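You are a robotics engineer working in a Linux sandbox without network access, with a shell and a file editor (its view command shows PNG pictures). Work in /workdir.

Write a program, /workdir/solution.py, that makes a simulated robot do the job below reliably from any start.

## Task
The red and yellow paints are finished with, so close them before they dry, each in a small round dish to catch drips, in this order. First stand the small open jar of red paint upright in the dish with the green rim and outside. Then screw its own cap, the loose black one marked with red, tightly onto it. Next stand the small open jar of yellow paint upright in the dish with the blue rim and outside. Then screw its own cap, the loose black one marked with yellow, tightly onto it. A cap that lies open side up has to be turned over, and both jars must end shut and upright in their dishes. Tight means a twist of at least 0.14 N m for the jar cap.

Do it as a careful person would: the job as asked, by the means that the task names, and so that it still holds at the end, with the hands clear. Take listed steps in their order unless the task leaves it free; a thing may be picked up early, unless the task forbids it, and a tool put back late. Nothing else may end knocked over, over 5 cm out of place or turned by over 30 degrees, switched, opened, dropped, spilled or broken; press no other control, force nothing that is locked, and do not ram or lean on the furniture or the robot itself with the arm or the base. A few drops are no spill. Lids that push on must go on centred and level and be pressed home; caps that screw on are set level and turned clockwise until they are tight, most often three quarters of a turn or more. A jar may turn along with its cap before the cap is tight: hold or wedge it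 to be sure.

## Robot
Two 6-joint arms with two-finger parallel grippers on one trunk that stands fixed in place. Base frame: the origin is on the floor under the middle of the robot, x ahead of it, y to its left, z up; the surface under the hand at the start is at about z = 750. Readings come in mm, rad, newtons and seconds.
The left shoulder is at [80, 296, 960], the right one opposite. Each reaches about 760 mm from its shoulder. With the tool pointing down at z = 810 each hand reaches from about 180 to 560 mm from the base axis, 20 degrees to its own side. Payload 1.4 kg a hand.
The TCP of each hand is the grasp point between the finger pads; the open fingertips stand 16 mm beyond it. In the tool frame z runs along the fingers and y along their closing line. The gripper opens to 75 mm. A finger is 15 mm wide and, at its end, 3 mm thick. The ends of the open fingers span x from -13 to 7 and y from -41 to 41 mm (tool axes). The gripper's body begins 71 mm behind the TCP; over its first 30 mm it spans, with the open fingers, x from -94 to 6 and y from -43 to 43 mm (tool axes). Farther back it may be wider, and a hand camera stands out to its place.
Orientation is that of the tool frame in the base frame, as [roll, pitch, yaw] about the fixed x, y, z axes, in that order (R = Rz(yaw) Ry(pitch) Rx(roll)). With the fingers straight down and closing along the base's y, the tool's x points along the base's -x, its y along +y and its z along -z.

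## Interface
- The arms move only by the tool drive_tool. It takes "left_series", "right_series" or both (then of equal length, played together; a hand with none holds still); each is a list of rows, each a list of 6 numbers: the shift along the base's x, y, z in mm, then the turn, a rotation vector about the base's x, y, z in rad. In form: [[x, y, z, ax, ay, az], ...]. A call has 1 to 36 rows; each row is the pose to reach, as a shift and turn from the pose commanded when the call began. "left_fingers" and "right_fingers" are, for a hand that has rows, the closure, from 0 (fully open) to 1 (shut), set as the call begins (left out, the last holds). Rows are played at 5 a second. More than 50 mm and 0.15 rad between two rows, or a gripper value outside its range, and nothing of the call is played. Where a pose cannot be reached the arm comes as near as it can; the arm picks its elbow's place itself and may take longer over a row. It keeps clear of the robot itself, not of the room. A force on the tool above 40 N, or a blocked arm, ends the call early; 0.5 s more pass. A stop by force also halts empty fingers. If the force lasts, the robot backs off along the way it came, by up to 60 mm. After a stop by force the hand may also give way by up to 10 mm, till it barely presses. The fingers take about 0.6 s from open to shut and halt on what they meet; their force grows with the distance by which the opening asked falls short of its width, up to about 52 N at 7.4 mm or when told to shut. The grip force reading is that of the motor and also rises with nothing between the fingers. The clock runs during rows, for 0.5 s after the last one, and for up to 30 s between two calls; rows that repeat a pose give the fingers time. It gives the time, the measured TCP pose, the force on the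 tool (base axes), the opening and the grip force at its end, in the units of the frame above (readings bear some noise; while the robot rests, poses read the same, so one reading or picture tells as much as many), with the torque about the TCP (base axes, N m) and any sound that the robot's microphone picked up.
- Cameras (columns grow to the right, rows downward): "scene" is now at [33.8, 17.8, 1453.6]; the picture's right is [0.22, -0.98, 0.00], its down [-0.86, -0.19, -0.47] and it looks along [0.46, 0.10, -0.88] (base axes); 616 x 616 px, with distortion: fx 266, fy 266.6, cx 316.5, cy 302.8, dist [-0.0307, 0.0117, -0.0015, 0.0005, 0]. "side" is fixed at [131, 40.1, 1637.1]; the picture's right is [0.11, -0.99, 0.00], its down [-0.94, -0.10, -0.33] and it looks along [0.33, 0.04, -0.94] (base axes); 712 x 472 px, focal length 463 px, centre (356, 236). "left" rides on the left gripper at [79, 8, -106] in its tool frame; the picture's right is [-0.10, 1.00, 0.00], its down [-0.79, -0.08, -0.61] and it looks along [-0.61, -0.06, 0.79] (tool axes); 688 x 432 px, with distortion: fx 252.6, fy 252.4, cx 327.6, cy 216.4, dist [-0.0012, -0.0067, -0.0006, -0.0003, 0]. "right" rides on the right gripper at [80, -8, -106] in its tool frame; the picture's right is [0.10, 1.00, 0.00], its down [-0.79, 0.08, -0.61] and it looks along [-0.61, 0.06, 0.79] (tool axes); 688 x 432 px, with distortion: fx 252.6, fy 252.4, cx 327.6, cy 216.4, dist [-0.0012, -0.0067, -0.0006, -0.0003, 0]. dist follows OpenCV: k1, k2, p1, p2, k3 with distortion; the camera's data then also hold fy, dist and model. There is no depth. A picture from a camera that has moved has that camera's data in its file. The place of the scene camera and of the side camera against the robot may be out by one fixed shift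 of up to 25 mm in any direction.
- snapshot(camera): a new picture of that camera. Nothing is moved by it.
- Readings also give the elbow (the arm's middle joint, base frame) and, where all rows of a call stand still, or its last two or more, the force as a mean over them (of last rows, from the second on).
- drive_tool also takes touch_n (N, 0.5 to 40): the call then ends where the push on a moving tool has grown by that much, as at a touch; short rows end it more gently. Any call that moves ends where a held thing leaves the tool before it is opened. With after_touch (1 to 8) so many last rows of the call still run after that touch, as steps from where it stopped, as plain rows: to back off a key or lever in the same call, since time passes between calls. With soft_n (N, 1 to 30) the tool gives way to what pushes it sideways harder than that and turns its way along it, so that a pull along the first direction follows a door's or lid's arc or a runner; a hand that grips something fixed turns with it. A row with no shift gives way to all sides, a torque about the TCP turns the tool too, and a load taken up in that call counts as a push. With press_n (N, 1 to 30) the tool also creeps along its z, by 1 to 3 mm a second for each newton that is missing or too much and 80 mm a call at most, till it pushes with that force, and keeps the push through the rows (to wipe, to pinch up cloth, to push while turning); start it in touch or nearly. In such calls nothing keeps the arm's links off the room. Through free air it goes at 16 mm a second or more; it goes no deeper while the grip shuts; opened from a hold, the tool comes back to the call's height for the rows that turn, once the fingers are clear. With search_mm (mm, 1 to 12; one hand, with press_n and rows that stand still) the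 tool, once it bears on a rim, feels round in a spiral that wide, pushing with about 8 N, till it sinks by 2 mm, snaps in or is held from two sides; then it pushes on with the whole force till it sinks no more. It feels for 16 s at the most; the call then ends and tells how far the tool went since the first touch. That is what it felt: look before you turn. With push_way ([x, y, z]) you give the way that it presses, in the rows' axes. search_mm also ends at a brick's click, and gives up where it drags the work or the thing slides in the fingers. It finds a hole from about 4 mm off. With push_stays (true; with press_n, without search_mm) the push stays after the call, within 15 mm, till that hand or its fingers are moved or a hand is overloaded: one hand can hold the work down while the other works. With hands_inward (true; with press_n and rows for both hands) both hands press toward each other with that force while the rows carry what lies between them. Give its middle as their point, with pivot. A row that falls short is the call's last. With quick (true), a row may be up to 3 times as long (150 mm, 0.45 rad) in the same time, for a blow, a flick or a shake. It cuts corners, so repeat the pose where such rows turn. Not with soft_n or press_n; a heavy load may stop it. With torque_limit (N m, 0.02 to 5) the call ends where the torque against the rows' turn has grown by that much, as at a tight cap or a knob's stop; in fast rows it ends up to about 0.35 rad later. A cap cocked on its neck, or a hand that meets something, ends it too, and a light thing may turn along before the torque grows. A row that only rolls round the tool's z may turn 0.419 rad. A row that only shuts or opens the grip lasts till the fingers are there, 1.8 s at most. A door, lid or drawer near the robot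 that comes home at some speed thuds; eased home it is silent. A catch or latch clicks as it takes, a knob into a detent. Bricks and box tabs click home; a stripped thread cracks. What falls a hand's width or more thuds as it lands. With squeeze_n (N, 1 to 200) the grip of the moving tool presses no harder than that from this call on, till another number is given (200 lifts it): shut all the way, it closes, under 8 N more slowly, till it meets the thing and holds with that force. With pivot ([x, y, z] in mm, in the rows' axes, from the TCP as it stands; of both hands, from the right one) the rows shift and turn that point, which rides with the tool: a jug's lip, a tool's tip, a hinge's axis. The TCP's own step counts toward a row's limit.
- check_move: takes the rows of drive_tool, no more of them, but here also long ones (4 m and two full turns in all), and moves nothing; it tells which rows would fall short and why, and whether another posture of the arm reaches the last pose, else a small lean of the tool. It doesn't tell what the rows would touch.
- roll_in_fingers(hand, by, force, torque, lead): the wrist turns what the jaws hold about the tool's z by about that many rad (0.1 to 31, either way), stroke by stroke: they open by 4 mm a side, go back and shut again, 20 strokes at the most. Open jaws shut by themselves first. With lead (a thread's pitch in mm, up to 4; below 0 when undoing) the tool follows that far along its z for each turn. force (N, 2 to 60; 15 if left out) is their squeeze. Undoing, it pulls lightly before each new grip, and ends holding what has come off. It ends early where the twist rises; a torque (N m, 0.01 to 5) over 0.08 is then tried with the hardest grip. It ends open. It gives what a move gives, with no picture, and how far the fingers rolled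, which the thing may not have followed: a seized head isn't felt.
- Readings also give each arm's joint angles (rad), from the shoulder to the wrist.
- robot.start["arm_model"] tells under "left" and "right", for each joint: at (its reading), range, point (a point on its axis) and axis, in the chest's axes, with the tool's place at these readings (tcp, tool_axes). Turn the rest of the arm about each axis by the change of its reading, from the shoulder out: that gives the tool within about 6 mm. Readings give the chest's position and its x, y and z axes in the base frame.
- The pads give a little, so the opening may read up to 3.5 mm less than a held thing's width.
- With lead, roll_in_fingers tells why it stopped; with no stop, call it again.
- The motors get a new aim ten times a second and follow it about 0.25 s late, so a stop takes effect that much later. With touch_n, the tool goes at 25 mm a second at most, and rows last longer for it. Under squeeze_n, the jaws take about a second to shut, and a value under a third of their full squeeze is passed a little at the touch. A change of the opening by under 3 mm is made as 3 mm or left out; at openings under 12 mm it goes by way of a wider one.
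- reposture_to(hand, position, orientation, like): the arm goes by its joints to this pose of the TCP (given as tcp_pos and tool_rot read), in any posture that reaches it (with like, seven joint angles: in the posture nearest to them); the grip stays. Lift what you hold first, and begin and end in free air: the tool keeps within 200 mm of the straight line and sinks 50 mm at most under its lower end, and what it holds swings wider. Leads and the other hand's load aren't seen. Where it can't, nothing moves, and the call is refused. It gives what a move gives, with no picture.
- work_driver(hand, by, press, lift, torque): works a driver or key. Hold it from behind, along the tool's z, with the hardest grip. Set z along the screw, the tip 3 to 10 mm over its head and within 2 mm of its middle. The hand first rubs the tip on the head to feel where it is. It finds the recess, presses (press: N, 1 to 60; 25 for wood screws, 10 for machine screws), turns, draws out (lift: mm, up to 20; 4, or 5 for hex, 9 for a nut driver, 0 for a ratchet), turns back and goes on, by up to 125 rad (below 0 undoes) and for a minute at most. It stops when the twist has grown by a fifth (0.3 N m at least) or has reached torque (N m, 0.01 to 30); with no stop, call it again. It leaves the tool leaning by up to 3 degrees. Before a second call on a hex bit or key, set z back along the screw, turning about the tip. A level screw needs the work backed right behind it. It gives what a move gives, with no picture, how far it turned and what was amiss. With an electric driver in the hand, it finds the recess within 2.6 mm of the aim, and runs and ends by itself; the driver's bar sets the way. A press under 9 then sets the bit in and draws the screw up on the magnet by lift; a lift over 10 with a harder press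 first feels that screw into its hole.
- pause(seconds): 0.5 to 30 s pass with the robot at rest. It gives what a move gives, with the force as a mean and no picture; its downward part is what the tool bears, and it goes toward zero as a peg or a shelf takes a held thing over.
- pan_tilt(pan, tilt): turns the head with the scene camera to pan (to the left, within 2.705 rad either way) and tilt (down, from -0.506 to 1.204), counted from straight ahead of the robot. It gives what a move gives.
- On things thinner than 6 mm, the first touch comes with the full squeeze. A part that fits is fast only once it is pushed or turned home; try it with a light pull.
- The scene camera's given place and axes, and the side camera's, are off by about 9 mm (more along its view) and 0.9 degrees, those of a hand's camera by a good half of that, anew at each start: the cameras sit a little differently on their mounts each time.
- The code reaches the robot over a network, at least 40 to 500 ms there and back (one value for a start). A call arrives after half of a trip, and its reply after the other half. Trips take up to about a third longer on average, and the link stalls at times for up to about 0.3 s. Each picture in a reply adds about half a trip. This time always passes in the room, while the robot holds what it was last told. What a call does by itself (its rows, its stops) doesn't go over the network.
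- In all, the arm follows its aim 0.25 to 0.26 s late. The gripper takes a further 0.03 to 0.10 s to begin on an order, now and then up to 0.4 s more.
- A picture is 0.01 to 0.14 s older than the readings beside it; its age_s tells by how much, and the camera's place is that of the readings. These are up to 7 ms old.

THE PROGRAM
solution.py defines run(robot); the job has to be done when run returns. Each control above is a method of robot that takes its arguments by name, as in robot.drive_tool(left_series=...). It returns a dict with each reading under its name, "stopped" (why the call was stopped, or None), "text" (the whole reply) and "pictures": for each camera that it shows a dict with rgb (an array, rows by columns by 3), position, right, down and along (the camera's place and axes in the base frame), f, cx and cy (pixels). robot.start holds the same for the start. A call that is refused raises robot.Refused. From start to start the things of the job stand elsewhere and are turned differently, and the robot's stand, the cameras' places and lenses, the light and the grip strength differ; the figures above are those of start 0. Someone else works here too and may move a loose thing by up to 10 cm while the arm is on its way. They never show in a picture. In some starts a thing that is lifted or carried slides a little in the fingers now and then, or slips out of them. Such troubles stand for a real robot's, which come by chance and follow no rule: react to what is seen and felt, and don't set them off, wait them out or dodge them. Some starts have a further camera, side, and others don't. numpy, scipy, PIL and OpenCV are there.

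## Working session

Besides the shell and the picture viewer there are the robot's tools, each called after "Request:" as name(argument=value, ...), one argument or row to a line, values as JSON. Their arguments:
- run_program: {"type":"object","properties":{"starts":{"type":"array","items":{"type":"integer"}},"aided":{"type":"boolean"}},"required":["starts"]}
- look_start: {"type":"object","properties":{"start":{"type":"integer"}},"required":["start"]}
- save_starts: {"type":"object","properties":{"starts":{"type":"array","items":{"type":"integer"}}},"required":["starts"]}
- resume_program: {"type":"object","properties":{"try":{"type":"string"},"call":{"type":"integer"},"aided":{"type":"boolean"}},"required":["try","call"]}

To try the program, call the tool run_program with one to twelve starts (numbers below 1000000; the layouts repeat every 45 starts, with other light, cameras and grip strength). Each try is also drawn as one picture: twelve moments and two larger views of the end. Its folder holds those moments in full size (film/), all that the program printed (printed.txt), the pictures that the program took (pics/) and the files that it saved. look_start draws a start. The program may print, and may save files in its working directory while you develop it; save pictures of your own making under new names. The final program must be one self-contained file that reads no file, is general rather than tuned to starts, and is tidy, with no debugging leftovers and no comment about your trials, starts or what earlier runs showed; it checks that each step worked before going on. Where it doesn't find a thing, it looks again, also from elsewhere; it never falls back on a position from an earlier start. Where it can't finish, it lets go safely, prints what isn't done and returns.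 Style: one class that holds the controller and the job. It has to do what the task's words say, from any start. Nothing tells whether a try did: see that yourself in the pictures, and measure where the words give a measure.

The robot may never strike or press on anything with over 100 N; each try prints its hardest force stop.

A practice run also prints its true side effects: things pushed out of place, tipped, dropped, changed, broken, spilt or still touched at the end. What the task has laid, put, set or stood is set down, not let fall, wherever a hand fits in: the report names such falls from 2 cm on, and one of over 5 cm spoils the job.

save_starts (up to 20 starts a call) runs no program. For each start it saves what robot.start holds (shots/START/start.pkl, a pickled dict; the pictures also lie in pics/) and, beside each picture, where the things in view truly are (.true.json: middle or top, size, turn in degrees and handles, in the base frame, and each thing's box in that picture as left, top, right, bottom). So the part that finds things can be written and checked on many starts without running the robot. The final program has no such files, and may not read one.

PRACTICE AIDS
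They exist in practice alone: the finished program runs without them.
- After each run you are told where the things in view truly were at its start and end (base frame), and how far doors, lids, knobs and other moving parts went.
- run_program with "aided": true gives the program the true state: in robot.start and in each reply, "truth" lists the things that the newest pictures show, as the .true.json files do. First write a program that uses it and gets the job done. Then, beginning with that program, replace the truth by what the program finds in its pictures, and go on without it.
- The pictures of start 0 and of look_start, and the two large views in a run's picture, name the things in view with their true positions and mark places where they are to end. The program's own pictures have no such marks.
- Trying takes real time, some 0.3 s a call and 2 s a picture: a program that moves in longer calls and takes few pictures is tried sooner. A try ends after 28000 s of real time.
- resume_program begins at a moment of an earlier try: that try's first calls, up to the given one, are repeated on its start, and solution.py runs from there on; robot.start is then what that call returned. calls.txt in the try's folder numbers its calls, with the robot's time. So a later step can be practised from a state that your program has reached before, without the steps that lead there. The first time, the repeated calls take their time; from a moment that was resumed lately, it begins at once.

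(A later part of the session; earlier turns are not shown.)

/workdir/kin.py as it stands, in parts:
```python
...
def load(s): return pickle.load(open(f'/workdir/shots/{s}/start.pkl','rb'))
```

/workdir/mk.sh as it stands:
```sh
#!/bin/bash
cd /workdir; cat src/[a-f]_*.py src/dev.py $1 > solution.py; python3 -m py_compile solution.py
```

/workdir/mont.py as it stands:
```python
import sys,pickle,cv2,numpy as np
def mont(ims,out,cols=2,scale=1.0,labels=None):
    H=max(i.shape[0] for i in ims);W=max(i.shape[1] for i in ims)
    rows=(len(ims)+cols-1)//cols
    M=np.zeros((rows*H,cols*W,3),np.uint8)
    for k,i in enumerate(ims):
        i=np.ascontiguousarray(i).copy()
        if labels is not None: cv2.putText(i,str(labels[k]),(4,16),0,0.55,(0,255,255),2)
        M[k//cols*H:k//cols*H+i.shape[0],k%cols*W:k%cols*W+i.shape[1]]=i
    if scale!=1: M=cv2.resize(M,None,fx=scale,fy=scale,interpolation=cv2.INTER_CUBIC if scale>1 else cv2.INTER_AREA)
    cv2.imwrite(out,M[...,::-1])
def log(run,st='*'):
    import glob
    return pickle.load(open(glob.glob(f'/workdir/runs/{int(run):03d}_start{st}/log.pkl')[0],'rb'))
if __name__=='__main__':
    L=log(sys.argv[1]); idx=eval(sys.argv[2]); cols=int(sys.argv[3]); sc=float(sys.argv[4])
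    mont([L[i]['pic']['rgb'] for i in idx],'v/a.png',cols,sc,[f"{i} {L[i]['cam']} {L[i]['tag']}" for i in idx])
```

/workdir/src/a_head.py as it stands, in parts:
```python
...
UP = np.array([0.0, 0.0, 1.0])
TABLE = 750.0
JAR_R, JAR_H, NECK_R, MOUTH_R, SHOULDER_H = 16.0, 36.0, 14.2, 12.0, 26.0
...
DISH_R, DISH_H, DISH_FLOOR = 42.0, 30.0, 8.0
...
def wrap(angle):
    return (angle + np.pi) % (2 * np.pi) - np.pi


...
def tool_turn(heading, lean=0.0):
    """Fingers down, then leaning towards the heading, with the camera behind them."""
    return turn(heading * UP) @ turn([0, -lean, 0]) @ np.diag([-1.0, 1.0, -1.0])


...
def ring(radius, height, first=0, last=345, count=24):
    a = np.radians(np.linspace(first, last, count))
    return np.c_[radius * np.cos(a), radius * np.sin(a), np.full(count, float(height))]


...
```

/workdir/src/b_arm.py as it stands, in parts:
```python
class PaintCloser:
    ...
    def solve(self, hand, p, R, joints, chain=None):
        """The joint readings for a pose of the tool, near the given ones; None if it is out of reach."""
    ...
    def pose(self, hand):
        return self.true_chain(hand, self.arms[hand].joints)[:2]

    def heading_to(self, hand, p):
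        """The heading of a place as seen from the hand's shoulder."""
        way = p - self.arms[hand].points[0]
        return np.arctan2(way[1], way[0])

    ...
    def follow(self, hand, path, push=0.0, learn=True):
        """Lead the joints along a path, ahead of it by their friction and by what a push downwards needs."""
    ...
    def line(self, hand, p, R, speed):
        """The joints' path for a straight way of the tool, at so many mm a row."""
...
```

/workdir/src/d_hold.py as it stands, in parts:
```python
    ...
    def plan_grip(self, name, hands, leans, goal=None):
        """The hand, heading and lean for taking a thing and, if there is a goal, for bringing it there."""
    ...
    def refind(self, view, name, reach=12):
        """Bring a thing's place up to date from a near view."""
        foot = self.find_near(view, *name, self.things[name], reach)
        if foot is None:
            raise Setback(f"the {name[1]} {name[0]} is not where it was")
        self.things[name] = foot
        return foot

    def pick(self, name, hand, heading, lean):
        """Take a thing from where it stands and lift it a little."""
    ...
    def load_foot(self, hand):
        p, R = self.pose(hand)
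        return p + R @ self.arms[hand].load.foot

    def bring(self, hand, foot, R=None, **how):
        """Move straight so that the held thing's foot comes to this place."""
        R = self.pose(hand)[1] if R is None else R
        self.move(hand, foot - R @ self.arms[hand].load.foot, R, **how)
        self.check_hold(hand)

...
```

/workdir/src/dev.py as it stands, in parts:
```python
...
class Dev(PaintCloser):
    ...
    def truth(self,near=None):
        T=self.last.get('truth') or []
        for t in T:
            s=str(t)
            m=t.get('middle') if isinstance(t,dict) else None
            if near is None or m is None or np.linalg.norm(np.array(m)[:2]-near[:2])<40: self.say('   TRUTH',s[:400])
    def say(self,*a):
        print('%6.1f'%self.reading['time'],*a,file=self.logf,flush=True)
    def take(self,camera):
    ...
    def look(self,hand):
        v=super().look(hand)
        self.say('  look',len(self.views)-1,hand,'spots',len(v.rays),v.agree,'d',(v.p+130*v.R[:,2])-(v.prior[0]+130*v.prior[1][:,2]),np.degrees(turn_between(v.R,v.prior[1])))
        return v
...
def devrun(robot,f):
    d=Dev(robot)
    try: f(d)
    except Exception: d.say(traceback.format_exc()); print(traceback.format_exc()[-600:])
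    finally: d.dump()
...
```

```bash
cd /workdir && ls runs | tail -n 2; cut -c1-260 runs/012*/dev.txt
```

```text
011_start10
012_start0
 208.3 plan_grip [('cap', 'red'), (0,)] -> ['left', np.float64(-0.6762987140886572), np.float64(0.0)] cpu 0.1
 220.8 grip ['left', 46.0] -> 46.2 cpu 0.0
 220.8   look 0 left spots 16 12 d [ 1.21  0.49 -0.27] [ 0.1  -0.23  0.14]
 220.8 refind [('cap', 'red')] -> [383.93  40.39 750.  ] cpu 0.0
 224.7   look 1 left spots 6 5 d [-0.72 -1.68 -0.12] [-0.05 -0.11 -0.33]
 224.7 refind [('cap', 'red')] -> [383.96  40.39 750.  ] cpu 0.0
 229.2 grip ['left'] -> 31.0 cpu 0.0
 229.2 pick [('cap', 'red'), 'left', np.float64(-0.6762987140886572), np.float64(0.0)] -> None cpu 0.8
 234.3   look 2 left spots 13 11 d [ 0.45 -1.04 -0.49] [-0.07 -0.1  -0.14]
 234.3 refind [('jar', 'red')] -> [330.9  179.98 758.  ] cpu 0.0
 239.3   look 3 left spots 9 8 d [ 0.62 -0.24  0.22] [-0.03 -0.03 -0.07]
 239.3 refind [('jar', 'red')] -> [331.03 178.71 758.  ] cpu 0.0
 245.6   look 4 right spots 12 10 d [ 1.49 -2.52 -0.6 ] [-0.26 -0.1  -0.12]
 245.6    TRUTH {'name': 'paint jar', 'centre': [322.0, 183.0, 776.0], 'size': [32.0, 32.0, 36.0], 'yaw': -42.0, 'tilt': 0, 'foot_top_z': [758.0, 794.0]}
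 245.6    TRUTH {'name': 'mixing dish', 'centre': [322.0, 179.0, 765.0], 'size': [85.0, 83.0, 30.0], 'yaw': 91.0, 'tilt': 0, 'foot_top_z': [750.0, 780.0]}
 245.6    TRUTH {'name': 'paint jar', 'centre': [653.0, -14.0, 768.0], 'size': [32.0, 32.0, 36.0], 'yaw': -90.0, 'tilt': 0, 'foot_top_z': [750.0, 786.0]}
 245.6    TRUTH {'name': 'mixing dish', 'centre': [295.0, -136.0, 765.0], 'size': [85.0, 83.0, 30.0], 'yaw': 180.0, 'tilt': 0, 'foot_top_z': [750.0, 780.0]}
 245.6    TRUTH {'name': 'jar cap', 'centre': [323.0, 183.0, 828.0], 'size': [32.0, 32.0, 12.0], 'yaw': -72.0, 'tilt': 1, 'foot_top_z': [822.0, 834.0]}
 245.6    TRUTH {'name': 'crayon', 'centre': [580.0, 207.0, 754.0], 'size': [92.0, 8.0, 8.0], 'yaw': 2.0, 'tilt': 0, 'foot_top_z': [750.0, 758.0]}
 245.6    TRUTH {'name': 'crayon', 'centre': [586.0, 183.0, 754.0], 'size': [92.0, 8.0, 8.0], 'yaw': -2.0, 'tilt': 0, 'foot_top_z': [750.0, 758.0]}
 245.6    TRUTH {'name': 'crayon', 'centre': [580.0, 255.0, 754.0], 'size': [92.0, 8.0, 8.0], 'yaw': 3.0, 'tilt': 0, 'foot_top_z': [750.0, 758.0]}
 245.6    TRUTH {'name': 'crayon', 'centre': [586.0, 231.0, 754.0], 'size': [92.0, 8.0, 8.0], 'yaw': -4.0, 'tilt': 0, 'foot_top_z': [750.0, 758.0]}
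 245.6    TRUTH {'name': 'number block', 'centre': [549.0, 330.0, 767.0], 'size': [34.0, 34.0, 34.0], 'yaw': -93.0, 'tilt': 0, 'foot_top_z': [750.0, 784.0]}
 245.6    TRUTH {'name': 'jar cap', 'centre': [569.0, -76.0, 783.0], 'size': [32.0, 32.0, 12.0], 'yaw': -55.0, 'tilt': 0, 'foot_top_z': [777.0, 789.0]}
 245.6    TRUTH {'name': 'paint jar', 'centre': [569.0, -76.0, 768.0], 'size': [32.0, 32.0, 36.0], 'yaw': -55.0, 'tilt': 0, 'foot_top_z': [750.0, 786.0]}
 245.6    TRUTH {'name': 'jar cap', 'centre': [613.0, 94.0, 756.0], 'size': [32.0, 32.0, 12.0], 'yaw': 30.0, 'tilt': 0, 'foot_top_z': [750.0, 762.0]}
 245.6    TRUTH {'name': 'number block', 'centre': [545.0, 392.0, 767.0], 'size': [34.0, 34.0, 34.0], 'yaw': -78.0, 'tilt': 0, 'foot_top_z': [750.0, 784.0]}
 245.6    TRUTH {'name': 'paint jar', 'centre': [620.0, -15.0, 768.0], 'size': [32.0, 32.0, 36.0], 'yaw': -90.0, 'tilt': 0, 'foot_top_z': [750.0, 786.0]}
 245.6    TRUTH {'name': 'letter block', 'centre': [610.0, 336.0, 767.0], 'size': [34.0, 34.0, 34.0], 'yaw': -86.0, 'tilt': 0, 'foot_top_z': [750.0, 784.0]}
 255.7 above foot [-1.28 -1.8  39.23] head 74.3 tilt [0.4  0.68] F [3.3, 0.5, 0.4] T [-0.13, 0.05, -0.01] lag [  2.59 -12.7    6.23 -14.18  21.93   6.17] 31.0
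 255.7   look 5 left spots 3 1 d [0. 0. 0.] [0. 0. 0.]
 255.7   look 6 right spots 11 9 d [ 0.29 -0.06 -0.28] [ 0.02 -0.04 -0.03]
 257.9 z 35 foot [-2.3  -2.88 37.32] head 74.4 tilt [0.81 1.03] F [-1.7, 1.3, 3.0] T [-0.12, 0.1, 0.02] lag [  3.    11.77  11.75 -26.88  29.76   5.18] 31.0
 259.6 z 33 foot [-3.08 -4.04 35.89] head 74.4 tilt [0.91 1.17] F [1.9, 0.7, 4.1] T [-0.16, 0.01, -0.05] lag [  0.45  13.34  11.56 -29.27  32.69   2.81] 31.0
 261.4 z 31 foot [-2.35 -2.6  35.79] head 74.6 tilt [0.91 1.16] F [-0.1, -1.2, 7.7] T [0.08, -0.07, 0.02] lag [ -1.92  17.46  15.08 -37.05  32.53   5.04] 31.0
 263.2 z 29 foot [-2.89 -4.26 35.69] head 74.4 tilt [0.91 1.17] F [-1.8, 1.6, 8.0] T [-0.14, -0.05, -0.06] lag [ -0.3   22.11  17.83 -44.32  32.69   2.34] 31.0
 265.2 z 27 foot [-2.33 -2.93 35.81] head 74.6 tilt [0.82 1.24] F [-1.5, -0.2, 8.8] T [0.03, -0.07, -0.05] lag [ -2.41  28.96  18.46 -50.04  33.33   3.47] 31.0
 267.2 z 25 foot [-2.48 -4.08 35.45] head 74.3 tilt [0.62 1.24] F [-3.4, 2.4, 10.7] T [0.12, -0.07, -0.02] lag [  0.39  34.9   18.55 -52.66  32.48   4.67] 31.0
 267.2   look 7 left spots 2 1 d [0. 0. 0.] [0. 0. 0.]
 267.2   look 8 right spots 10 9 d [-0.38 -0.23  0.09] [-0.14  0.05  0.01]
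 267.2    TRUTH {'name': 'paint jar', 'centre': [323.0, 183.0, 776.0], 'size': [32.0, 32.0, 36.0], 'yaw': -42.0, 'tilt': 1, 'foot_top_z': [758.0, 794.0]}
 267.2    TRUTH {'name': 'mixing dish', 'centre': [322.0, 179.0, 765.0], 'size': [85.0, 83.0, 30.0], 'yaw': 91.0, 'tilt': 0, 'foot_top_z': [750.0, 780.0]}
 267.2    TRUTH {'name': 'paint jar', 'centre': [653.0, -14.0, 768.0], 'size': [32.0, 32.0, 36.0], 'yaw': -90.0, 'tilt': 0, 'foot_top_z': [750.0, 786.0]}
 267.2    TRUTH {'name': 'mixing dish', 'centre': [295.0, -136.0, 765.0], 'size': [85.0, 83.0, 30.0], 'yaw': 180.0, 'tilt': 0, 'foot_top_z': [750.0, 780.0]}
 267.2    TRUTH {'name': 'jar cap', 'centre': [321.0, 179.0, 800.0], 'size': [32.0, 32.0, 12.0], 'yaw': -72.0, 'tilt': 1, 'foot_top_z': [794.0, 807.0]}
 267.2    TRUTH {'name': 'crayon', 'centre': [580.0, 207.0, 754.0], 'size': [92.0, 8.0, 8.0], 'yaw': 2.0, 'tilt': 0, 'foot_top_z': [750.0, 758.0]}
 267.2    TRUTH {'name': 'crayon', 'centre': [586.0, 183.0, 754.0], 'size': [92.0, 8.0, 8.0], 'yaw': -2.0, 'tilt': 0, 'foot_top_z': [750.0, 758.0]}
 267.2    TRUTH {'name': 'crayon', 'centre': [580.0, 255.0, 754.0], 'size': [92.0, 8.0, 8.0], 'yaw': 3.0, 'tilt': 0, 'foot_top_z': [750.0, 758.0]}
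 267.2    TRUTH {'name': 'crayon', 'centre': [586.0, 231.0, 754.0], 'size': [92.0, 8.0, 8.0], 'yaw': -4.0, 'tilt': 0, 'foot_top_z': [750.0, 758.0]}
 267.2    TRUTH {'name': 'number block', 'centre': [549.0, 330.0, 767.0], 'size': [34.0, 34.0, 34.0], 'yaw': -93.0, 'tilt': 0, 'foot_top_z': [750.0, 784.0]}
 267.2    TRUTH {'name': 'jar cap', 'centre': [569.0, -76.0, 783.0], 'size': [32.0, 32.0, 12.0], 'yaw': -55.0, 'tilt': 0, 'foot_top_z': [777.0, 789.0]}
 267.2    TRUTH {'name': 'paint jar', 'centre': [569.0, -76.0, 768.0], 'size': [32.0, 32.0, 36.0], 'yaw': -55.0, 'tilt': 0, 'foot_top_z': [750.0, 786.0]}
 267.2    TRUTH {'name': 'jar cap', 'centre': [613.0, 94.0, 756.0], 'size': [32.0, 32.0, 12.0], 'yaw': 30.0, 'tilt': 0, 'foot_top_z': [750.0, 762.0]}
 267.2    TRUTH {'name': 'number block', 'centre': [545.0, 392.0, 767.0], 'size': [34.0, 34.0, 34.0], 'yaw': -78.0, 'tilt': 0, 'foot_top_z': [750.0, 784.0]}
 267.2    TRUTH {'name': 'paint jar', 'centre': [620.0, -15.0, 768.0], 'size': [32.0, 32.0, 36.0], 'yaw': -90.0, 'tilt': 0, 'foot_top_z': [750.0, 786.0]}
 267.2    TRUTH {'name': 'letter block', 'centre': [610.0, 336.0, 767.0], 'size': [34.0, 34.0, 34.0], 'yaw': -86.0, 'tilt': 0, 'foot_top_z': [750.0, 784.0]}
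 270.3 turn foot [-4.63  0.44 35.4 ] head 57.5 tilt [1.21 0.06] F [-3.4, 0.3, 8.0] T [0.0, -0.22, 0.07] lag [ 3.34  7.44 -6.92 -8.53 16.75 -8.02] 31.0
 270.3   look 9 right spots 10 8 d [-0.08 -0.19 -0.16] [ 0.02 -0.01 -0.02]
 270.3    TRUTH {'name': 'paint jar', 'centre': [323.0, 183.0, 776.0], 'size': [32.0, 32.0, 36.0], 'yaw': -46.0, 'tilt': 1, 'foot_top_z': [758.0, 794.0]}
 270.3    TRUTH {'name': 'mixing dish', 'centre': [322.0, 179.0, 765.0], 'size': [85.0, 83.0, 30.0], 'yaw': 91.0, 'tilt': 0, 'foot_top_z': [750.0, 780.0]}
 270.3    TRUTH {'name': 'paint jar', 'centre': [653.0, -14.0, 768.0], 'size': [32.0, 32.0, 36.0], 'yaw': -90.0, 'tilt': 0, 'foot_top_z': [750.0, 786.0]}
 270.3    TRUTH {'name': 'mixing dish', 'centre': [295.0, -136.0, 765.0], 'size': [85.0, 83.0, 30.0], 'yaw': 180.0, 'tilt': 0, 'foot_top_z': [750.0, 780.0]}
 270.3    TRUTH {'name': 'jar cap', 'centre': [319.0, 183.0, 800.0], 'size': [32.0, 32.0, 12.0], 'yaw': -89.0, 'tilt': 1, 'foot_top_z': [794.0, 806.0]}
 270.3    TRUTH {'name': 'crayon', 'centre': [580.0, 207.0, 754.0], 'size': [92.0, 8.0, 8.0], 'yaw': 2.0, 'tilt': 0, 'foot_top_z': [750.0, 758.0]}
 270.3    TRUTH {'name': 'crayon', 'centre': [586.0, 183.0, 754.0], 'size': [92.0, 8.0, 8.0], 'yaw': -2.0, 'tilt': 0, 'foot_top_z': [750.0, 758.0]}
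 270.3    TRUTH {'name': 'crayon', 'centre': [580.0, 255.0, 754.0], 'size': [92.0, 8.0, 8.0], 'yaw': 3.0, 'tilt': 0, 'foot_top_z': [750.0, 758.0]}
 270.3    TRUTH {'name': 'crayon', 'centre': [586.0, 231.0, 754.0], 'size': [92.0, 8.0, 8.0], 'yaw': -4.0, 'tilt': 0, 'foot_top_z': [750.0, 758.0]}
 270.3    TRUTH {'name': 'number block', 'centre': [549.0, 330.0, 767.0], 'size': [34.0, 34.0, 34.0], 'yaw': -93.0, 'tilt': 0, 'foot_top_z': [750.0, 784.0]}
 270.3    TRUTH {'name': 'jar cap', 'centre': [569.0, -76.0, 783.0], 'size': [32.0, 32.0, 12.0], 'yaw': -55.0, 'tilt': 0, 'foot_top_z': [777.0, 789.0]}
 270.3    TRUTH {'name': 'paint jar', 'centre': [569.0, -76.0, 768.0], 'size': [32.0, 32.0, 36.0], 'yaw': -55.0, 'tilt': 0, 'foot_top_z': [750.0, 786.0]}
 270.3    TRUTH {'name': 'number block', 'centre': [545.0, 392.0, 767.0], 'size': [34.0, 34.0, 34.0], 'yaw': -78.0, 'tilt': 0, 'foot_top_z': [750.0, 784.0]}
 270.3    TRUTH {'name': 'jar cap', 'centre': [613.0, 94.0, 756.0], 'size': [32.0, 32.0, 12.0], 'yaw': 30.0, 'tilt': 0, 'foot_top_z': [750.0, 762.0]}
 270.3    TRUTH {'name': 'paint jar', 'centre': [620.0, -15.0, 768.0], 'size': [32.0, 32.0, 36.0], 'yaw': -90.0, 'tilt': 0, 'foot_top_z': [750.0, 786.0]}
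 270.3    TRUTH {'name': 'letter block', 'centre': [610.0, 336.0, 767.0], 'size': [34.0, 34.0, 34.0], 'yaw': -86.0, 'tilt': 0, 'foot_top_z': [750.0, 784.0]}
 273.5 turn foot [-3.08  4.78 35.67] head 34.7 tilt [ 1.11 -0.91] F [-2.5, 1.7, 9.3] T [-0.01, -0.28, 0.07] lag [  8.66   6.66  -1.71 -15.95   1.9   -4.19] 31.0
 273.5   look 10 right spots 9 7 d [-0.04 -0.1  -0.16] [-0.03  0.01  0.02]
 273.5    TRUTH {'name': 'paint jar', 'centre': [323.0, 184.0, 776.0], 'size': [32.0, 32.0, 36.0], 'yaw': -50.0, 'tilt': 1, 'foot_top_z': [758.0, 794.0]}
 273.5    TRUTH {'name': 'mixing dish', 'centre': [322.0, 179.0, 765.0], 'size': [85.0, 83.0, 30.0], 'yaw': 91.0, 'tilt': 0, 'foot_top_z': [750.0, 780.0]}
 273.5    TRUTH {'name': 'paint jar', 'centre': [653.0, -14.0, 768.0], 'size': [32.0, 32.0, 36.0], 'yaw': -90.0, 'tilt': 0, 'foot_top_z': [750.0, 786.0]}
 273.5    TRUTH {'name': 'mixing dish', 'centre': [295.0, -136.0, 765.0], 'size': [85.0, 83.0, 30.0], 'yaw': 180.0, 'tilt': 0, 'foot_top_z': [750.0, 780.0]}
 273.5    TRUTH {'name': 'jar cap', 'centre': [321.0, 187.0, 800.0], 'size': [32.0, 32.0, 12.0], 'yaw': -112.0, 'tilt': 1, 'foot_top_z': [794.0, 806.0]}
 273.5    TRUTH {'name': 'crayon', 'centre': [580.0, 207.0, 754.0], 'size': [92.0, 8.0, 8.0], 'yaw': 2.0, 'tilt': 0, 'foot_top_z': [750.0, 758.0]}
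 273.5    TRUTH {'name': 'crayon', 'centre': [586.0, 183.0, 754.0], 'size': [92.0, 8.0, 8.0], 'yaw': -2.0, 'tilt': 0, 'foot_top_z': [750.0, 758.0]}
 273.5    TRUTH {'name': 'crayon', 'centre': [580.0, 255.0, 754.0], 'size': [92.0, 8.0, 8.0], 'yaw': 3.0, 'tilt': 0, 'foot_top_z': [750.0, 758.0]}
 273.5    TRUTH {'name': 'crayon', 'centre': [586.0, 231.0, 754.0], 'size': [92.0, 8.0, 8.0], 'yaw': -4.0, 'tilt': 0, 'foot_top_z': [750.0, 758.0]}
 273.5    TRUTH {'name': 'number block', 'centre': [549.0, 330.0, 767.0], 'size': [34.0, 34.0, 34.0], 'yaw': -93.0, 'tilt': 0, 'foot_top_z': [750.0, 784.0]}
 273.5    TRUTH {'name': 'jar cap', 'centre': [569.0, -76.0, 783.0], 'size': [32.0, 32.0, 12.0], 'yaw': -55.0, 'tilt': 0, 'foot_top_z': [777.0, 789.0]}
 273.5    TRUTH {'name': 'paint jar', 'centre': [569.0, -76.0, 768.0], 'size': [32.0, 32.0, 36.0], 'yaw': -55.0, 'tilt': 0, 'foot_top_z': [750.0, 786.0]}
 273.5    TRUTH {'name': 'number block', 'centre': [545.0, 392.0, 767.0], 'size': [34.0, 34.0, 34.0], 'yaw': -78.0, 'tilt': 0, 'foot_top_z': [750.0, 784.0]}
 273.5    TRUTH {'name': 'jar cap', 'centre': [613.0, 94.0, 756.0], 'size': [32.0, 32.0, 12.0], 'yaw': 30.0, 'tilt': 0, 'foot_top_z': [750.0, 762.0]}
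 273.5    TRUTH {'name': 'letter block', 'centre': [610.0, 336.0, 767.0], 'size': [34.0, 34.0, 34.0], 'yaw': -86.0, 'tilt': 0, 'foot_top_z': [750.0, 784.0]}
 273.5    TRUTH {'name': 'paint jar', 'centre': [620.0, -15.0, 768.0], 'size': [32.0, 32.0, 36.0], 'yaw': -90.0, 'tilt': 0, 'foot_top_z': [750.0, 786.0]}
 276.6 turn foot [-0.57  4.19 35.51] head 11.9 tilt [ 0.44 -0.68] F [-1.0, 2.9, 8.9] T [0.01, -0.07, 0.03] lag [ 10.43   8.62  -5.16 -20.4  -12.66  -4.8 ] 31.0
 276.6   look 11 right spots 10 8 d [-0.06 -0.06 -0.07] [ 0.01  0.   -0.01]
 276.6    TRUTH {'name': 'paint jar', 'centre': [323.0, 183.0, 776.0], 'size': [32.0, 32.0, 36.0], 'yaw': -57.0, 'tilt': 1, 'foot_top_z': [758.0, 794.0]}
 276.6    TRUTH {'name': 'mixing dish', 'centre': [322.0, 179.0, 765.0], 'size': [85.0, 83.0, 30.0], 'yaw': 91.0, 'tilt': 0, 'foot_top_z': [750.0, 780.0]}
 276.6    TRUTH {'name': 'paint jar', 'centre': [653.0, -14.0, 768.0], 'size': [32.0, 32.0, 36.0], 'yaw': -90.0, 'tilt': 0, 'foot_top_z': [750.0, 786.0]}
 276.6    TRUTH {'name': 'mixing dish', 'centre': [295.0, -136.0, 765.0], 'size': [85.0, 83.0, 30.0], 'yaw': 180.0, 'tilt': 0, 'foot_top_z': [750.0, 780.0]}
 276.6    TRUTH {'name': 'jar cap', 'centre': [323.0, 187.0, 800.0], 'size': [32.0, 32.0, 12.0], 'yaw': -134.0, 'tilt': 1, 'foot_top_z': [794.0, 806.0]}
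 276.6    TRUTH {'name': 'crayon', 'centre': [580.0, 207.0, 754.0], 'size': [92.0, 8.0, 8.0], 'yaw': 2.0, 'tilt': 0, 'foot_top_z': [750.0, 758.0]}
 276.6    TRUTH {'name': 'crayon', 'centre': [586.0, 183.0, 754.0], 'size': [92.0, 8.0, 8.0], 'yaw': -2.0, 'tilt': 0, 'foot_top_z': [750.0, 758.0]}
 276.6    TRUTH {'name': 'crayon', 'centre': [580.0, 255.0, 754.0], 'size': [92.0, 8.0, 8.0], 'yaw': 3.0, 'tilt': 0, 'foot_top_z': [750.0, 758.0]}
 276.6    TRUTH {'name': 'crayon', 'centre': [586.0, 231.0, 754.0], 'size': [92.0, 8.0, 8.0], 'yaw': -4.0, 'tilt': 0, 'foot_top_z': [750.0, 758.0]}
 276.6    TRUTH {'name': 'number block', 'centre': [549.0, 330.0, 767.0], 'size': [34.0, 34.0, 34.0], 'yaw': -93.0, 'tilt': 0, 'foot_top_z': [750.0, 784.0]}
 276.6    TRUTH {'name': 'jar cap', 'centre': [569.0, -76.0, 783.0], 'size': [32.0, 32.0, 12.0], 'yaw': -55.0, 'tilt': 0, 'foot_top_z': [777.0, 789.0]}
 276.6    TRUTH {'name': 'paint jar', 'centre': [569.0, -76.0, 768.0], 'size': [32.0, 32.0, 36.0], 'yaw': -55.0, 'tilt': 0, 'foot_top_z': [750.0, 786.0]}
 276.6    TRUTH {'name': 'number block', 'centre': [545.0, 392.0, 767.0], 'size': [34.0, 34.0, 34.0], 'yaw': -78.0, 'tilt': 0, 'foot_top_z': [750.0, 784.0]}
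 276.6    TRUTH {'name': 'jar cap', 'centre': [613.0, 94.0, 756.0], 'size': [32.0, 32.0, 12.0], 'yaw': 30.0, 'tilt': 0, 'foot_top_z': [750.0, 762.0]}
 276.6    TRUTH {'name': 'letter block', 'centre': [610.0, 336.0, 767.0], 'size': [34.0, 34.0, 34.0], 'yaw': -86.0, 'tilt': 0, 'foot_top_z': [750.0, 784.0]}
 276.6    TRUTH {'name': 'paint jar', 'centre': [620.0, -15.0, 768.0], 'size': [32.0, 32.0, 36.0], 'yaw': -90.0, 'tilt': 0, 'foot_top_z': [750.0, 786.0]}
 279.8 turn foot [ 0.81  1.57 35.47] head -11.1 tilt [ 0.21 -0.36] F [2.8, 0.4, 6.1] T [0.0, -0.01, 0.01] lag [  7.48 -15.58  -2.73 -17.37  -7.3   -5.75] 31.0
 279.8   look 12 right spots 12 9 d [-0.01 -0.14 -0.08] [ 0.02 -0.01  0.  ]
 279.8    TRUTH {'name': 'paint jar', 'centre': [323.0, 183.0, 776.0], 'size': [32.0, 32.0, 36.0], 'yaw': -61.0, 'tilt': 0, 'foot_top_z': [758.0, 794.0]}
 279.8    TRUTH {'name': 'mixing dish', 'centre': [322.0, 179.0, 765.0], 'size': [85.0, 83.0, 30.0], 'yaw': 91.0, 'tilt': 0, 'foot_top_z': [750.0, 780.0]}
 279.8    TRUTH {'name': 'paint jar', 'centre': [653.0, -14.0, 768.0], 'size': [32.0, 32.0, 36.0], 'yaw': -90.0, 'tilt': 0, 'foot_top_z': [750.0, 786.0]}
 279.8    TRUTH {'name': 'mixing dish', 'centre': [295.0, -136.0, 765.0], 'size': [85.0, 83.0, 30.0], 'yaw': 180.0, 'tilt': 0, 'foot_top_z': [750.0, 780.0]}
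 279.8    TRUTH {'name': 'jar cap', 'centre': [324.0, 184.0, 800.0], 'size': [32.0, 32.0, 12.0], 'yaw': -157.0, 'tilt': 0, 'foot_top_z': [794.0, 806.0]}
 279.8    TRUTH {'name': 'crayon', 'centre': [580.0, 207.0, 754.0], 'size': [92.0, 8.0, 8.0], 'yaw': 2.0, 'tilt': 0, 'foot_top_z': [750.0, 758.0]}
 279.8    TRUTH {'name': 'crayon', 'centre': [586.0, 183.0, 754.0], 'size': [92.0, 8.0, 8.0], 'yaw': -2.0, 'tilt': 0, 'foot_top_z': [750.0, 758.0]}
 279.8    TRUTH {'name': 'crayon', 'centre': [580.0, 255.0, 754.0], 'size': [92.0, 8.0, 8.0], 'yaw': 3.0, 'tilt': 0, 'foot_top_z': [750.0, 758.0]}
 279.8    TRUTH {'name': 'crayon', 'centre': [586.0, 231.0, 754.0], 'size': [92.0, 8.0, 8.0], 'yaw': -4.0, 'tilt': 0, 'foot_top_z': [750.0, 758.0]}
 279.8    TRUTH {'name': 'number block', 'centre': [549.0, 330.0, 767.0], 'size': [34.0, 34.0, 34.0], 'yaw': -93.0, 'tilt': 0, 'foot_top_z': [750.0, 784.0]}
 279.8    TRUTH {'name': 'jar cap', 'centre': [569.0, -76.0, 783.0], 'size': [32.0, 32.0, 12.0], 'yaw': -55.0, 'tilt': 0, 'foot_top_z': [777.0, 789.0]}
 279.8    TRUTH {'name': 'paint jar', 'centre': [569.0, -76.0, 768.0], 'size': [32.0, 32.0, 36.0], 'yaw': -55.0, 'tilt': 0, 'foot_top_z': [750.0, 786.0]}
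 279.8    TRUTH {'name': 'number block', 'centre': [545.0, 392.0, 767.0], 'size': [34.0, 34.0, 34.0], 'yaw': -78.0, 'tilt': 0, 'foot_top_z': [750.0, 784.0]}
 279.8    TRUTH {'name': 'jar cap', 'centre': [613.0, 94.0, 756.0], 'size': [32.0, 32.0, 12.0], 'yaw': 30.0, 'tilt': 0, 'foot_top_z': [750.0, 762.0]}
 279.8    TRUTH {'name': 'letter block', 'centre': [610.0, 336.0, 767.0], 'size': [34.0, 34.0, 34.0], 'yaw': -86.0, 'tilt': 0, 'foot_top_z': [750.0, 784.0]}
 279.8    TRUTH {'name': 'paint jar', 'centre': [620.0, -15.0, 768.0], 'size': [32.0, 32.0, 36.0], 'yaw': -90.0, 'tilt': 0, 'foot_top_z': [750.0, 786.0]}
 282.2 turn foot [ 2.57  4.38 35.53] head -19.7 tilt [0.07 0.09] F [7.0, 0.9, 7.2] T [-0.28, 0.74, 0.81] lag [  51.19  -25.73   29.21  -19.95   -1.16 -213.55] 31.0
 282.2   look 13 right spots 9 8 d [-1.49  1.16  0.29] [0.09 0.04 0.3 ]
 282.2    TRUTH {'name': 'paint jar', 'centre': [323.0, 183.0, 776.0], 'size': [32.0, 32.0, 36.0], 'yaw': -63.0, 'tilt': 1, 'foot_top_z': [758.0, 794.0]}
 282.2    TRUTH {'name': 'mixing dish', 'centre': [322.0, 179.0, 765.0], 'size': [85.0, 83.0, 30.0], 'yaw': 91.0, 'tilt': 0, 'foot_top_z': [750.0, 780.0]}
 282.2    TRUTH {'name': 'paint jar', 'centre': [653.0, -14.0, 768.0], 'size': [32.0, 32.0, 36.0], 'yaw': -90.0, 'tilt': 0, 'foot_top_z': [750.0, 786.0]}
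 282.2    TRUTH {'name': 'mixing dish', 'centre': [295.0, -136.0, 765.0], 'size': [85.0, 83.0, 30.0], 'yaw': 180.0, 'tilt': 0, 'foot_top_z': [750.0, 780.0]}
 282.2    TRUTH {'name': 'jar cap', 'centre': [326.0, 187.0, 800.0], 'size': [32.0, 32.0, 12.0], 'yaw': -166.0, 'tilt': 1, 'foot_top_z': [794.0, 806.0]}
 282.2    TRUTH {'name': 'crayon', 'centre': [580.0, 207.0, 754.0], 'size': [92.0, 8.0, 8.0], 'yaw': 2.0, 'tilt': 0, 'foot_top_z': [750.0, 758.0]}
 282.2    TRUTH {'name': 'crayon', 'centre': [586.0, 183.0, 754.0], 'size': [92.0, 8.0, 8.0], 'yaw': -2.0, 'tilt': 0, 'foot_top_z': [750.0, 758.0]}
 282.2    TRUTH {'name': 'crayon', 'centre': [580.0, 255.0, 754.0], 'size': [92.0, 8.0, 8.0], 'yaw': 3.0, 'tilt': 0, 'foot_top_z': [750.0, 758.0]}
 282.2    TRUTH {'name': 'crayon', 'centre': [586.0, 231.0, 754.0], 'size': [92.0, 8.0, 8.0], 'yaw': -4.0, 'tilt': 0, 'foot_top_z': [750.0, 758.0]}
 282.2    TRUTH {'name': 'number block', 'centre': [549.0, 330.0, 767.0], 'size': [34.0, 34.0, 34.0], 'yaw': -93.0, 'tilt': 0, 'foot_top_z': [750.0, 784.0]}
 282.2    TRUTH {'name': 'number block', 'centre': [545.0, 392.0, 767.0], 'size': [34.0, 34.0, 34.0], 'yaw': -78.0, 'tilt': 0, 'foot_top_z': [750.0, 784.0]}
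 282.2    TRUTH {'name': 'jar cap', 'centre': [613.0, 94.0, 756.0], 'size': [32.0, 32.0, 12.0], 'yaw': 30.0, 'tilt': 0, 'foot_top_z': [750.0, 762.0]}
 282.2    TRUTH {'name': 'jar cap', 'centre': [569.0, -76.0, 783.0], 'size': [32.0, 32.0, 12.0], 'yaw': -55.0, 'tilt': 0, 'foot_top_z': [777.0, 789.0]}
 282.2    TRUTH {'name': 'paint jar', 'centre': [569.0, -76.0, 768.0], 'size': [32.0, 32.0, 36.0], 'yaw': -55.0, 'tilt': 0, 'foot_top_z': [750.0, 786.0]}
 282.2    TRUTH {'name': 'letter block', 'centre': [610.0, 336.0, 767.0], 'size': [34.0, 34.0, 34.0], 'yaw': -86.0, 'tilt': 0, 'foot_top_z': [750.0, 784.0]}
 282.2    TRUTH {'name': 'paint jar', 'centre': [620.0, -15.0, 768.0], 'size': [32.0, 32.0, 36.0], 'yaw': -90.0, 'tilt': 0, 'foot_top_z': [750.0, 786.0]}
 285.1 turn foot [ 3.4   7.19 35.51] head -22.6 tilt [-0.1 -0. ] F [4.0, 2.1, 6.7] T [-0.16, 0.85, 0.86] lag [  92.85  -56.67   75.8   -34.18   12.45 -520.12] 31.0
 285.1   look 14 right spots 11 8 d [-1.36  0.99  0.25] [0.06 0.06 0.2 ]
 285.1    TRUTH {'name': 'paint jar', 'centre': [323.0, 185.0, 776.0], 'size': [32.0, 32.0, 36.0], 'yaw': -60.0, 'tilt': 1, 'foot_top_z': [758.0, 794.0]}
 285.1    TRUTH {'name': 'mixing dish', 'centre': [322.0, 179.0, 765.0], 'size': [85.0, 83.0, 30.0], 'yaw': 91.0, 'tilt': 0, 'foot_top_z': [750.0, 780.0]}
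 285.1    TRUTH {'name': 'paint jar', 'centre': [653.0, -14.0, 768.0], 'size': [32.0, 32.0, 36.0], 'yaw': -90.0, 'tilt': 0, 'foot_top_z': [750.0, 786.0]}
 285.1    TRUTH {'name': 'mixing dish', 'centre': [295.0, -136.0, 765.0], 'size': [85.0, 83.0, 30.0], 'yaw': 180.0, 'tilt': 0, 'foot_top_z': [750.0, 780.0]}
 285.1    TRUTH {'name': 'jar cap', 'centre': [327.0, 190.0, 800.0], 'size': [32.0, 32.0, 12.0], 'yaw': -169.0, 'tilt': 1, 'foot_top_z': [794.0, 806.0]}
 285.1    TRUTH {'name': 'crayon', 'centre': [580.0, 207.0, 754.0], 'size': [92.0, 8.0, 8.0], 'yaw': 2.0, 'tilt': 0, 'foot_top_z': [750.0, 758.0]}
 285.1    TRUTH {'name': 'crayon', 'centre': [586.0, 183.0, 754.0], 'size': [92.0, 8.0, 8.0], 'yaw': -2.0, 'tilt': 0, 'foot_top_z': [750.0, 758.0]}
 285.1    TRUTH {'name': 'crayon', 'centre': [580.0, 255.0, 754.0], 'size': [92.0, 8.0, 8.0], 'yaw': 3.0, 'tilt': 0, 'foot_top_z': [750.0, 758.0]}
 285.1    TRUTH {'name': 'crayon', 'centre': [586.0, 231.0, 754.0], 'size': [92.0, 8.0, 8.0], 'yaw': -4.0, 'tilt': 0, 'foot_top_z': [750.0, 758.0]}
 285.1    TRUTH {'name': 'number block', 'centre': [549.0, 330.0, 767.0], 'size': [34.0, 34.0, 34.0], 'yaw': -93.0, 'tilt': 0, 'foot_top_z': [750.0, 784.0]}
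 285.1    TRUTH {'name': 'number block', 'centre': [545.0, 392.0, 767.0], 'size': [34.0, 34.0, 34.0], 'yaw': -78.0, 'tilt': 0, 'foot_top_z': [750.0, 784.0]}
 285.1    TRUTH {'name': 'jar cap', 'centre': [613.0, 94.0, 756.0], 'size': [32.0, 32.0, 12.0], 'yaw': 30.0, 'tilt': 0, 'foot_top_z': [750.0, 762.0]}
 285.1    TRUTH {'name': 'jar cap', 'centre': [569.0, -76.0, 783.0], 'size': [32.0, 32.0, 12.0], 'yaw': -55.0, 'tilt': 0, 'foot_top_z': [777.0, 789.0]}
 285.1    TRUTH {'name': 'paint jar', 'centre': [569.0, -76.0, 768.0], 'size': [32.0, 32.0, 36.0], 'yaw': -55.0, 'tilt': 0, 'foot_top_z': [750.0, 786.0]}
 285.1    TRUTH {'name': 'letter block', 'centre': [610.0, 336.0, 767.0], 'size': [34.0, 34.0, 34.0], 'yaw': -86.0, 'tilt': 0, 'foot_top_z': [750.0, 784.0]}
 285.1    TRUTH {'name': 'paint jar', 'centre': [620.0, -15.0, 768.0], 'size': [32.0, 32.0, 36.0], 'yaw': -90.0, 'tilt': 0, 'foot_top_z': [750.0, 786.0]}
 289.6 turn foot [ 1.73 10.89 35.35] head -26.7 tilt [ 0.43 -0.15] F [5.4, 1.3, 7.3] T [-0.16, 0.76, 0.8] lag [ 119.89 -100.94  138.38  -62.62   14.37 -822.2 ] 31.0
 289.6   look 15 right spots 11 10 d [-0.66  0.72  0.18] [0.09 0.02 0.15]
 289.6    TRUTH {'name': 'paint jar', 'centre': [321.0, 190.0, 776.0], 'size': [32.0, 32.0, 36.0], 'yaw': -41.0, 'tilt': 0, 'foot_top_z': [758.0, 794.0]}
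 289.6    TRUTH {'name': 'mixing dish', 'centre': [322.0, 179.0, 765.0], 'size': [85.0, 83.0, 30.0], 'yaw': 91.0, 'tilt': 0, 'foot_top_z': [750.0, 780.0]}
 289.6    TRUTH {'name': 'paint jar', 'centre': [653.0, -14.0, 768.0], 'size': [32.0, 32.0, 36.0], 'yaw': -90.0, 'tilt': 0, 'foot_top_z': [750.0, 786.0]}
 289.6    TRUTH {'name': 'mixing dish', 'centre': [295.0, -136.0, 765.0], 'size': [85.0, 83.0, 30.0], 'yaw': 180.0, 'tilt': 0, 'foot_top_z': [750.0, 780.0]}
 289.6    TRUTH {'name': 'jar cap', 'centre': [325.0, 193.0, 800.0], 'size': [32.0, 32.0, 12.0], 'yaw': -173.0, 'tilt': 0, 'foot_top_z': [794.0, 806.0]}
 289.6    TRUTH {'name': 'crayon', 'centre': [580.0, 207.0, 754.0], 'size': [92.0, 8.0, 8.0], 'yaw': 2.0, 'tilt': 0, 'foot_top_z': [750.0, 758.0]}
 289.6    TRUTH {'name': 'crayon', 'centre': [586.0, 183.0, 754.0], 'size': [92.0, 8.0, 8.0], 'yaw': -2.0, 'tilt': 0, 'foot_top_z': [750.0, 758.0]}
 289.6    TRUTH {'name': 'crayon', 'centre': [580.0, 255.0, 754.0], 'size': [92.0, 8.0, 8.0], 'yaw': 3.0, 'tilt': 0, 'foot_top_z': [750.0, 758.0]}
 289.6    TRUTH {'name': 'number block', 'centre': [549.0, 330.0, 767.0], 'size': [34.0, 34.0, 34.0], 'yaw': -93.0, 'tilt': 0, 'foot_top_z': [750.0, 784.0]}
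 289.6    TRUTH {'name': 'crayon', 'centre': [586.0, 231.0, 754.0], 'size': [92.0, 8.0, 8.0], 'yaw': -4.0, 'tilt': 0, 'foot_top_z': [750.0, 758.0]}
 289.6    TRUTH {'name': 'number block', 'centre': [545.0, 392.0, 767.0], 'size': [34.0, 34.0, 34.0], 'yaw': -78.0, 'tilt': 0, 'foot_top_z': [750.0, 784.0]}
 289.6    TRUTH {'name': 'jar cap', 'centre': [613.0, 94.0, 756.0], 'size': [32.0, 32.0, 12.0], 'yaw': 30.0, 'tilt': 0, 'foot_top_z': [750.0, 762.0]}
 289.6    TRUTH {'name': 'jar cap', 'centre': [569.0, -76.0, 783.0], 'size': [32.0, 32.0, 12.0], 'yaw': -55.0, 'tilt': 0, 'foot_top_z': [777.0, 789.0]}
 289.6    TRUTH {'name': 'paint jar', 'centre': [569.0, -76.0, 768.0], 'size': [32.0, 32.0, 36.0], 'yaw': -55.0, 'tilt': 0, 'foot_top_z': [750.0, 786.0]}
 289.6    TRUTH {'name': 'letter block', 'centre': [610.0, 336.0, 767.0], 'size': [34.0, 34.0, 34.0], 'yaw': -86.0, 'tilt': 0, 'foot_top_z': [750.0, 784.0]}
 289.6    TRUTH {'name': 'paint jar', 'centre': [620.0, -15.0, 768.0], 'size': [32.0, 32.0, 36.0], 'yaw': -90.0, 'tilt': 0, 'foot_top_z': [750.0, 786.0]}
```

```bash
cd /workdir && sed -i "s/m=t.get('middle') if isinstance(t,dict) else None/m=t['centre']/; s/: self.say('   TRUTH',s\[:400\])/: out.append('%s %s y%d t%d'%(t['name'][-4:],[int(x) for x in m],t['yaw'],t['tilt']))/" src/dev.py && python3 - <<'E'
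d=open('/workdir/src/dev.py').read()
d=d.replace("        T=self.last.get('truth') or []\n","        T=self.last.get('truth') or [];out=[]\n")
d=d.replace("    def say(self,*a):","        self.say('   TRUTH',' | '.join(out))\n    def say(self,*a):")
open('/workdir/src/dev.py','w').write(d)
E
sed -n 1,30p src/dev.py; ./py vd.py 12 0 "(2,3,4,5,6,8,12,13,15)" 3 0.85
```

```text
import pickle, time, traceback
np.set_printoptions(precision=2, suppress=True, linewidth=190)
class Dev(PaintCloser):
    def __init__(self, robot):
        self.logf=open('dev.txt','w'); self.views=[]; self.trk=[]; self.tag=''
        if 'BLOB' in globals():
            import base64,zlib
            vars(self).update(pickle.loads(zlib.decompress(base64.b64decode(BLOB))));self.robot=robot;self.reading=dict(robot.start);self.reading.setdefault('time',0)
            for a in self.arms.values(): vars(a).setdefault('strain',np.zeros(6))
        else: super().__init__(robot)
    def truth(self,near=None):
        T=self.last.get('truth') or [];out=[]
        for t in T:
            s=str(t)
            m=t['centre']
            if near is None or m is None or np.linalg.norm(np.array(m)[:2]-near[:2])<40: out.append('%s %s y%d t%d'%(t['name'][-4:],[int(x) for x in m],t['yaw'],t['tilt']))
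        self.say('   TRUTH',' | '.join(out))
    def say(self,*a):
        print('%6.1f'%self.reading['time'],*a,file=self.logf,flush=True)
    def take(self,camera):
        rb=self.robot
        class W:
            def snapshot(s,camera):
                self.last=rb.snapshot(camera=camera);return self.last
        self.robot=W()
        try: v=super().take(camera)
        finally: self.robot=rb
        pass; self.views.append(v); v.tag=self.tag; v.time=self.reading['time']; v.prior=(v.p,v.R)
```

View /workdir/v/a.png

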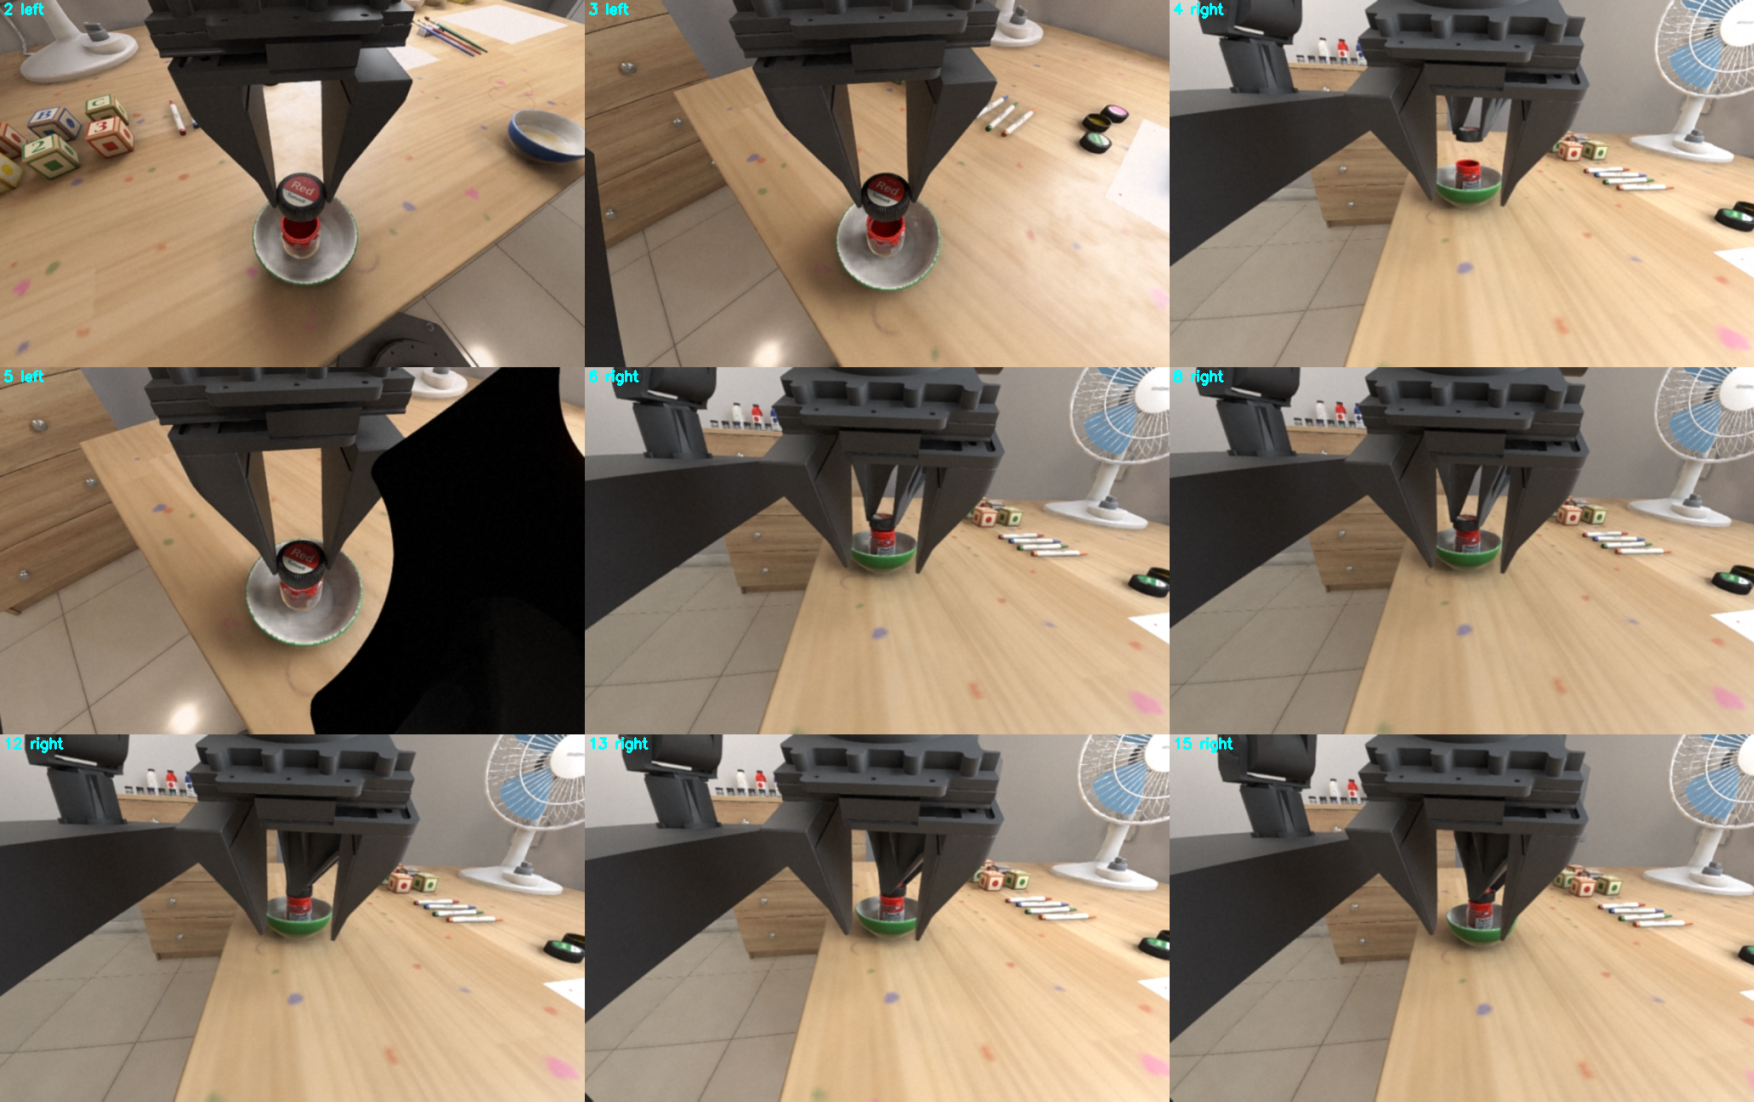

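```bash
cd /workdir && cat > t4.py <<'E'
def run(robot):
    def f(d):
        cap,jar=('cap','red'),('jar','red');h='left';A=d.arms[h]
        d.things[jar][2]=TABLE+DISH_FLOOR
        d.pick(cap,*d.plan_grip(cap,[h],(0,)))
        d.bring(h,d.load_foot(h)+70*UP,speed=15)
        rad=d.heading_to(h,d.things[jar])
        for hd in(0,1.3):
            R=tool_turn(rad+hd)
            d.bring(h,d.things[jar]+(JAR_H+45)*UP,R,within=1.5)
            foot=d.refind(d.look(h),jar)
        def st(tag):
            r=d.reading;p,R=d.pose(h)
            d.say(tag,'foot',d.load_foot(h)-foot,'head %.1f'%np.degrees(wrap(np.arctan2(-R[1,0],-R[0,0])-rad)),'tilt',np.degrees((R@A.load.axis)[:2]),'F',r[h+'_contact_force'],'T',r[h+'_ft_torque'],'lag',((A.aim-A.strain-A.joints)*1000).round(),A.width)
        def tr(): d.take(h);d.truth(foot)
        d.bring(h,foot+(JAR_H+3)*UP,R,speed=8,within=0.8);st('above');tr()
        d.follow(h,d.line(h,foot+(JAR_H-2)*UP-R@A.load.foot,R,3),learn=False);st('down');tr()
        for rr in(0.8,1.6,2.4,3.2):
            if d.load_foot(h)[2]<foot[2]+JAR_H-2.5: break
            q=A.joints;path=[]
            for o in ring(rr,JAR_H-1,0,360,17):
                q=d.solve(h,foot+o-R@A.load.foot,R,q);path.append(q)
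            d.follow(h,path,push=4,learn=False);st('ring %.1f'%rr);tr()
        for k in range(2):
            d.follow(h,d.line(h,d.load_foot(h)-2*UP-R@A.load.foot,R,3),push=6,learn=False);st('press');tr()
        c=d.load_foot(h)
        for hd in np.arange(0.9,-1.6,-0.4):
            R=tool_turn(rad+hd);z=d.load_foot(h)[2]
            d.follow(h,d.line(h,np.r_[c[:2],z]-R@A.load.foot,R,20),push=8,learn=False);st('turn');tr()
    devrun(robot,f)
E
./mk.sh "blob_.py t4.py"
```

```text
(no output)
```

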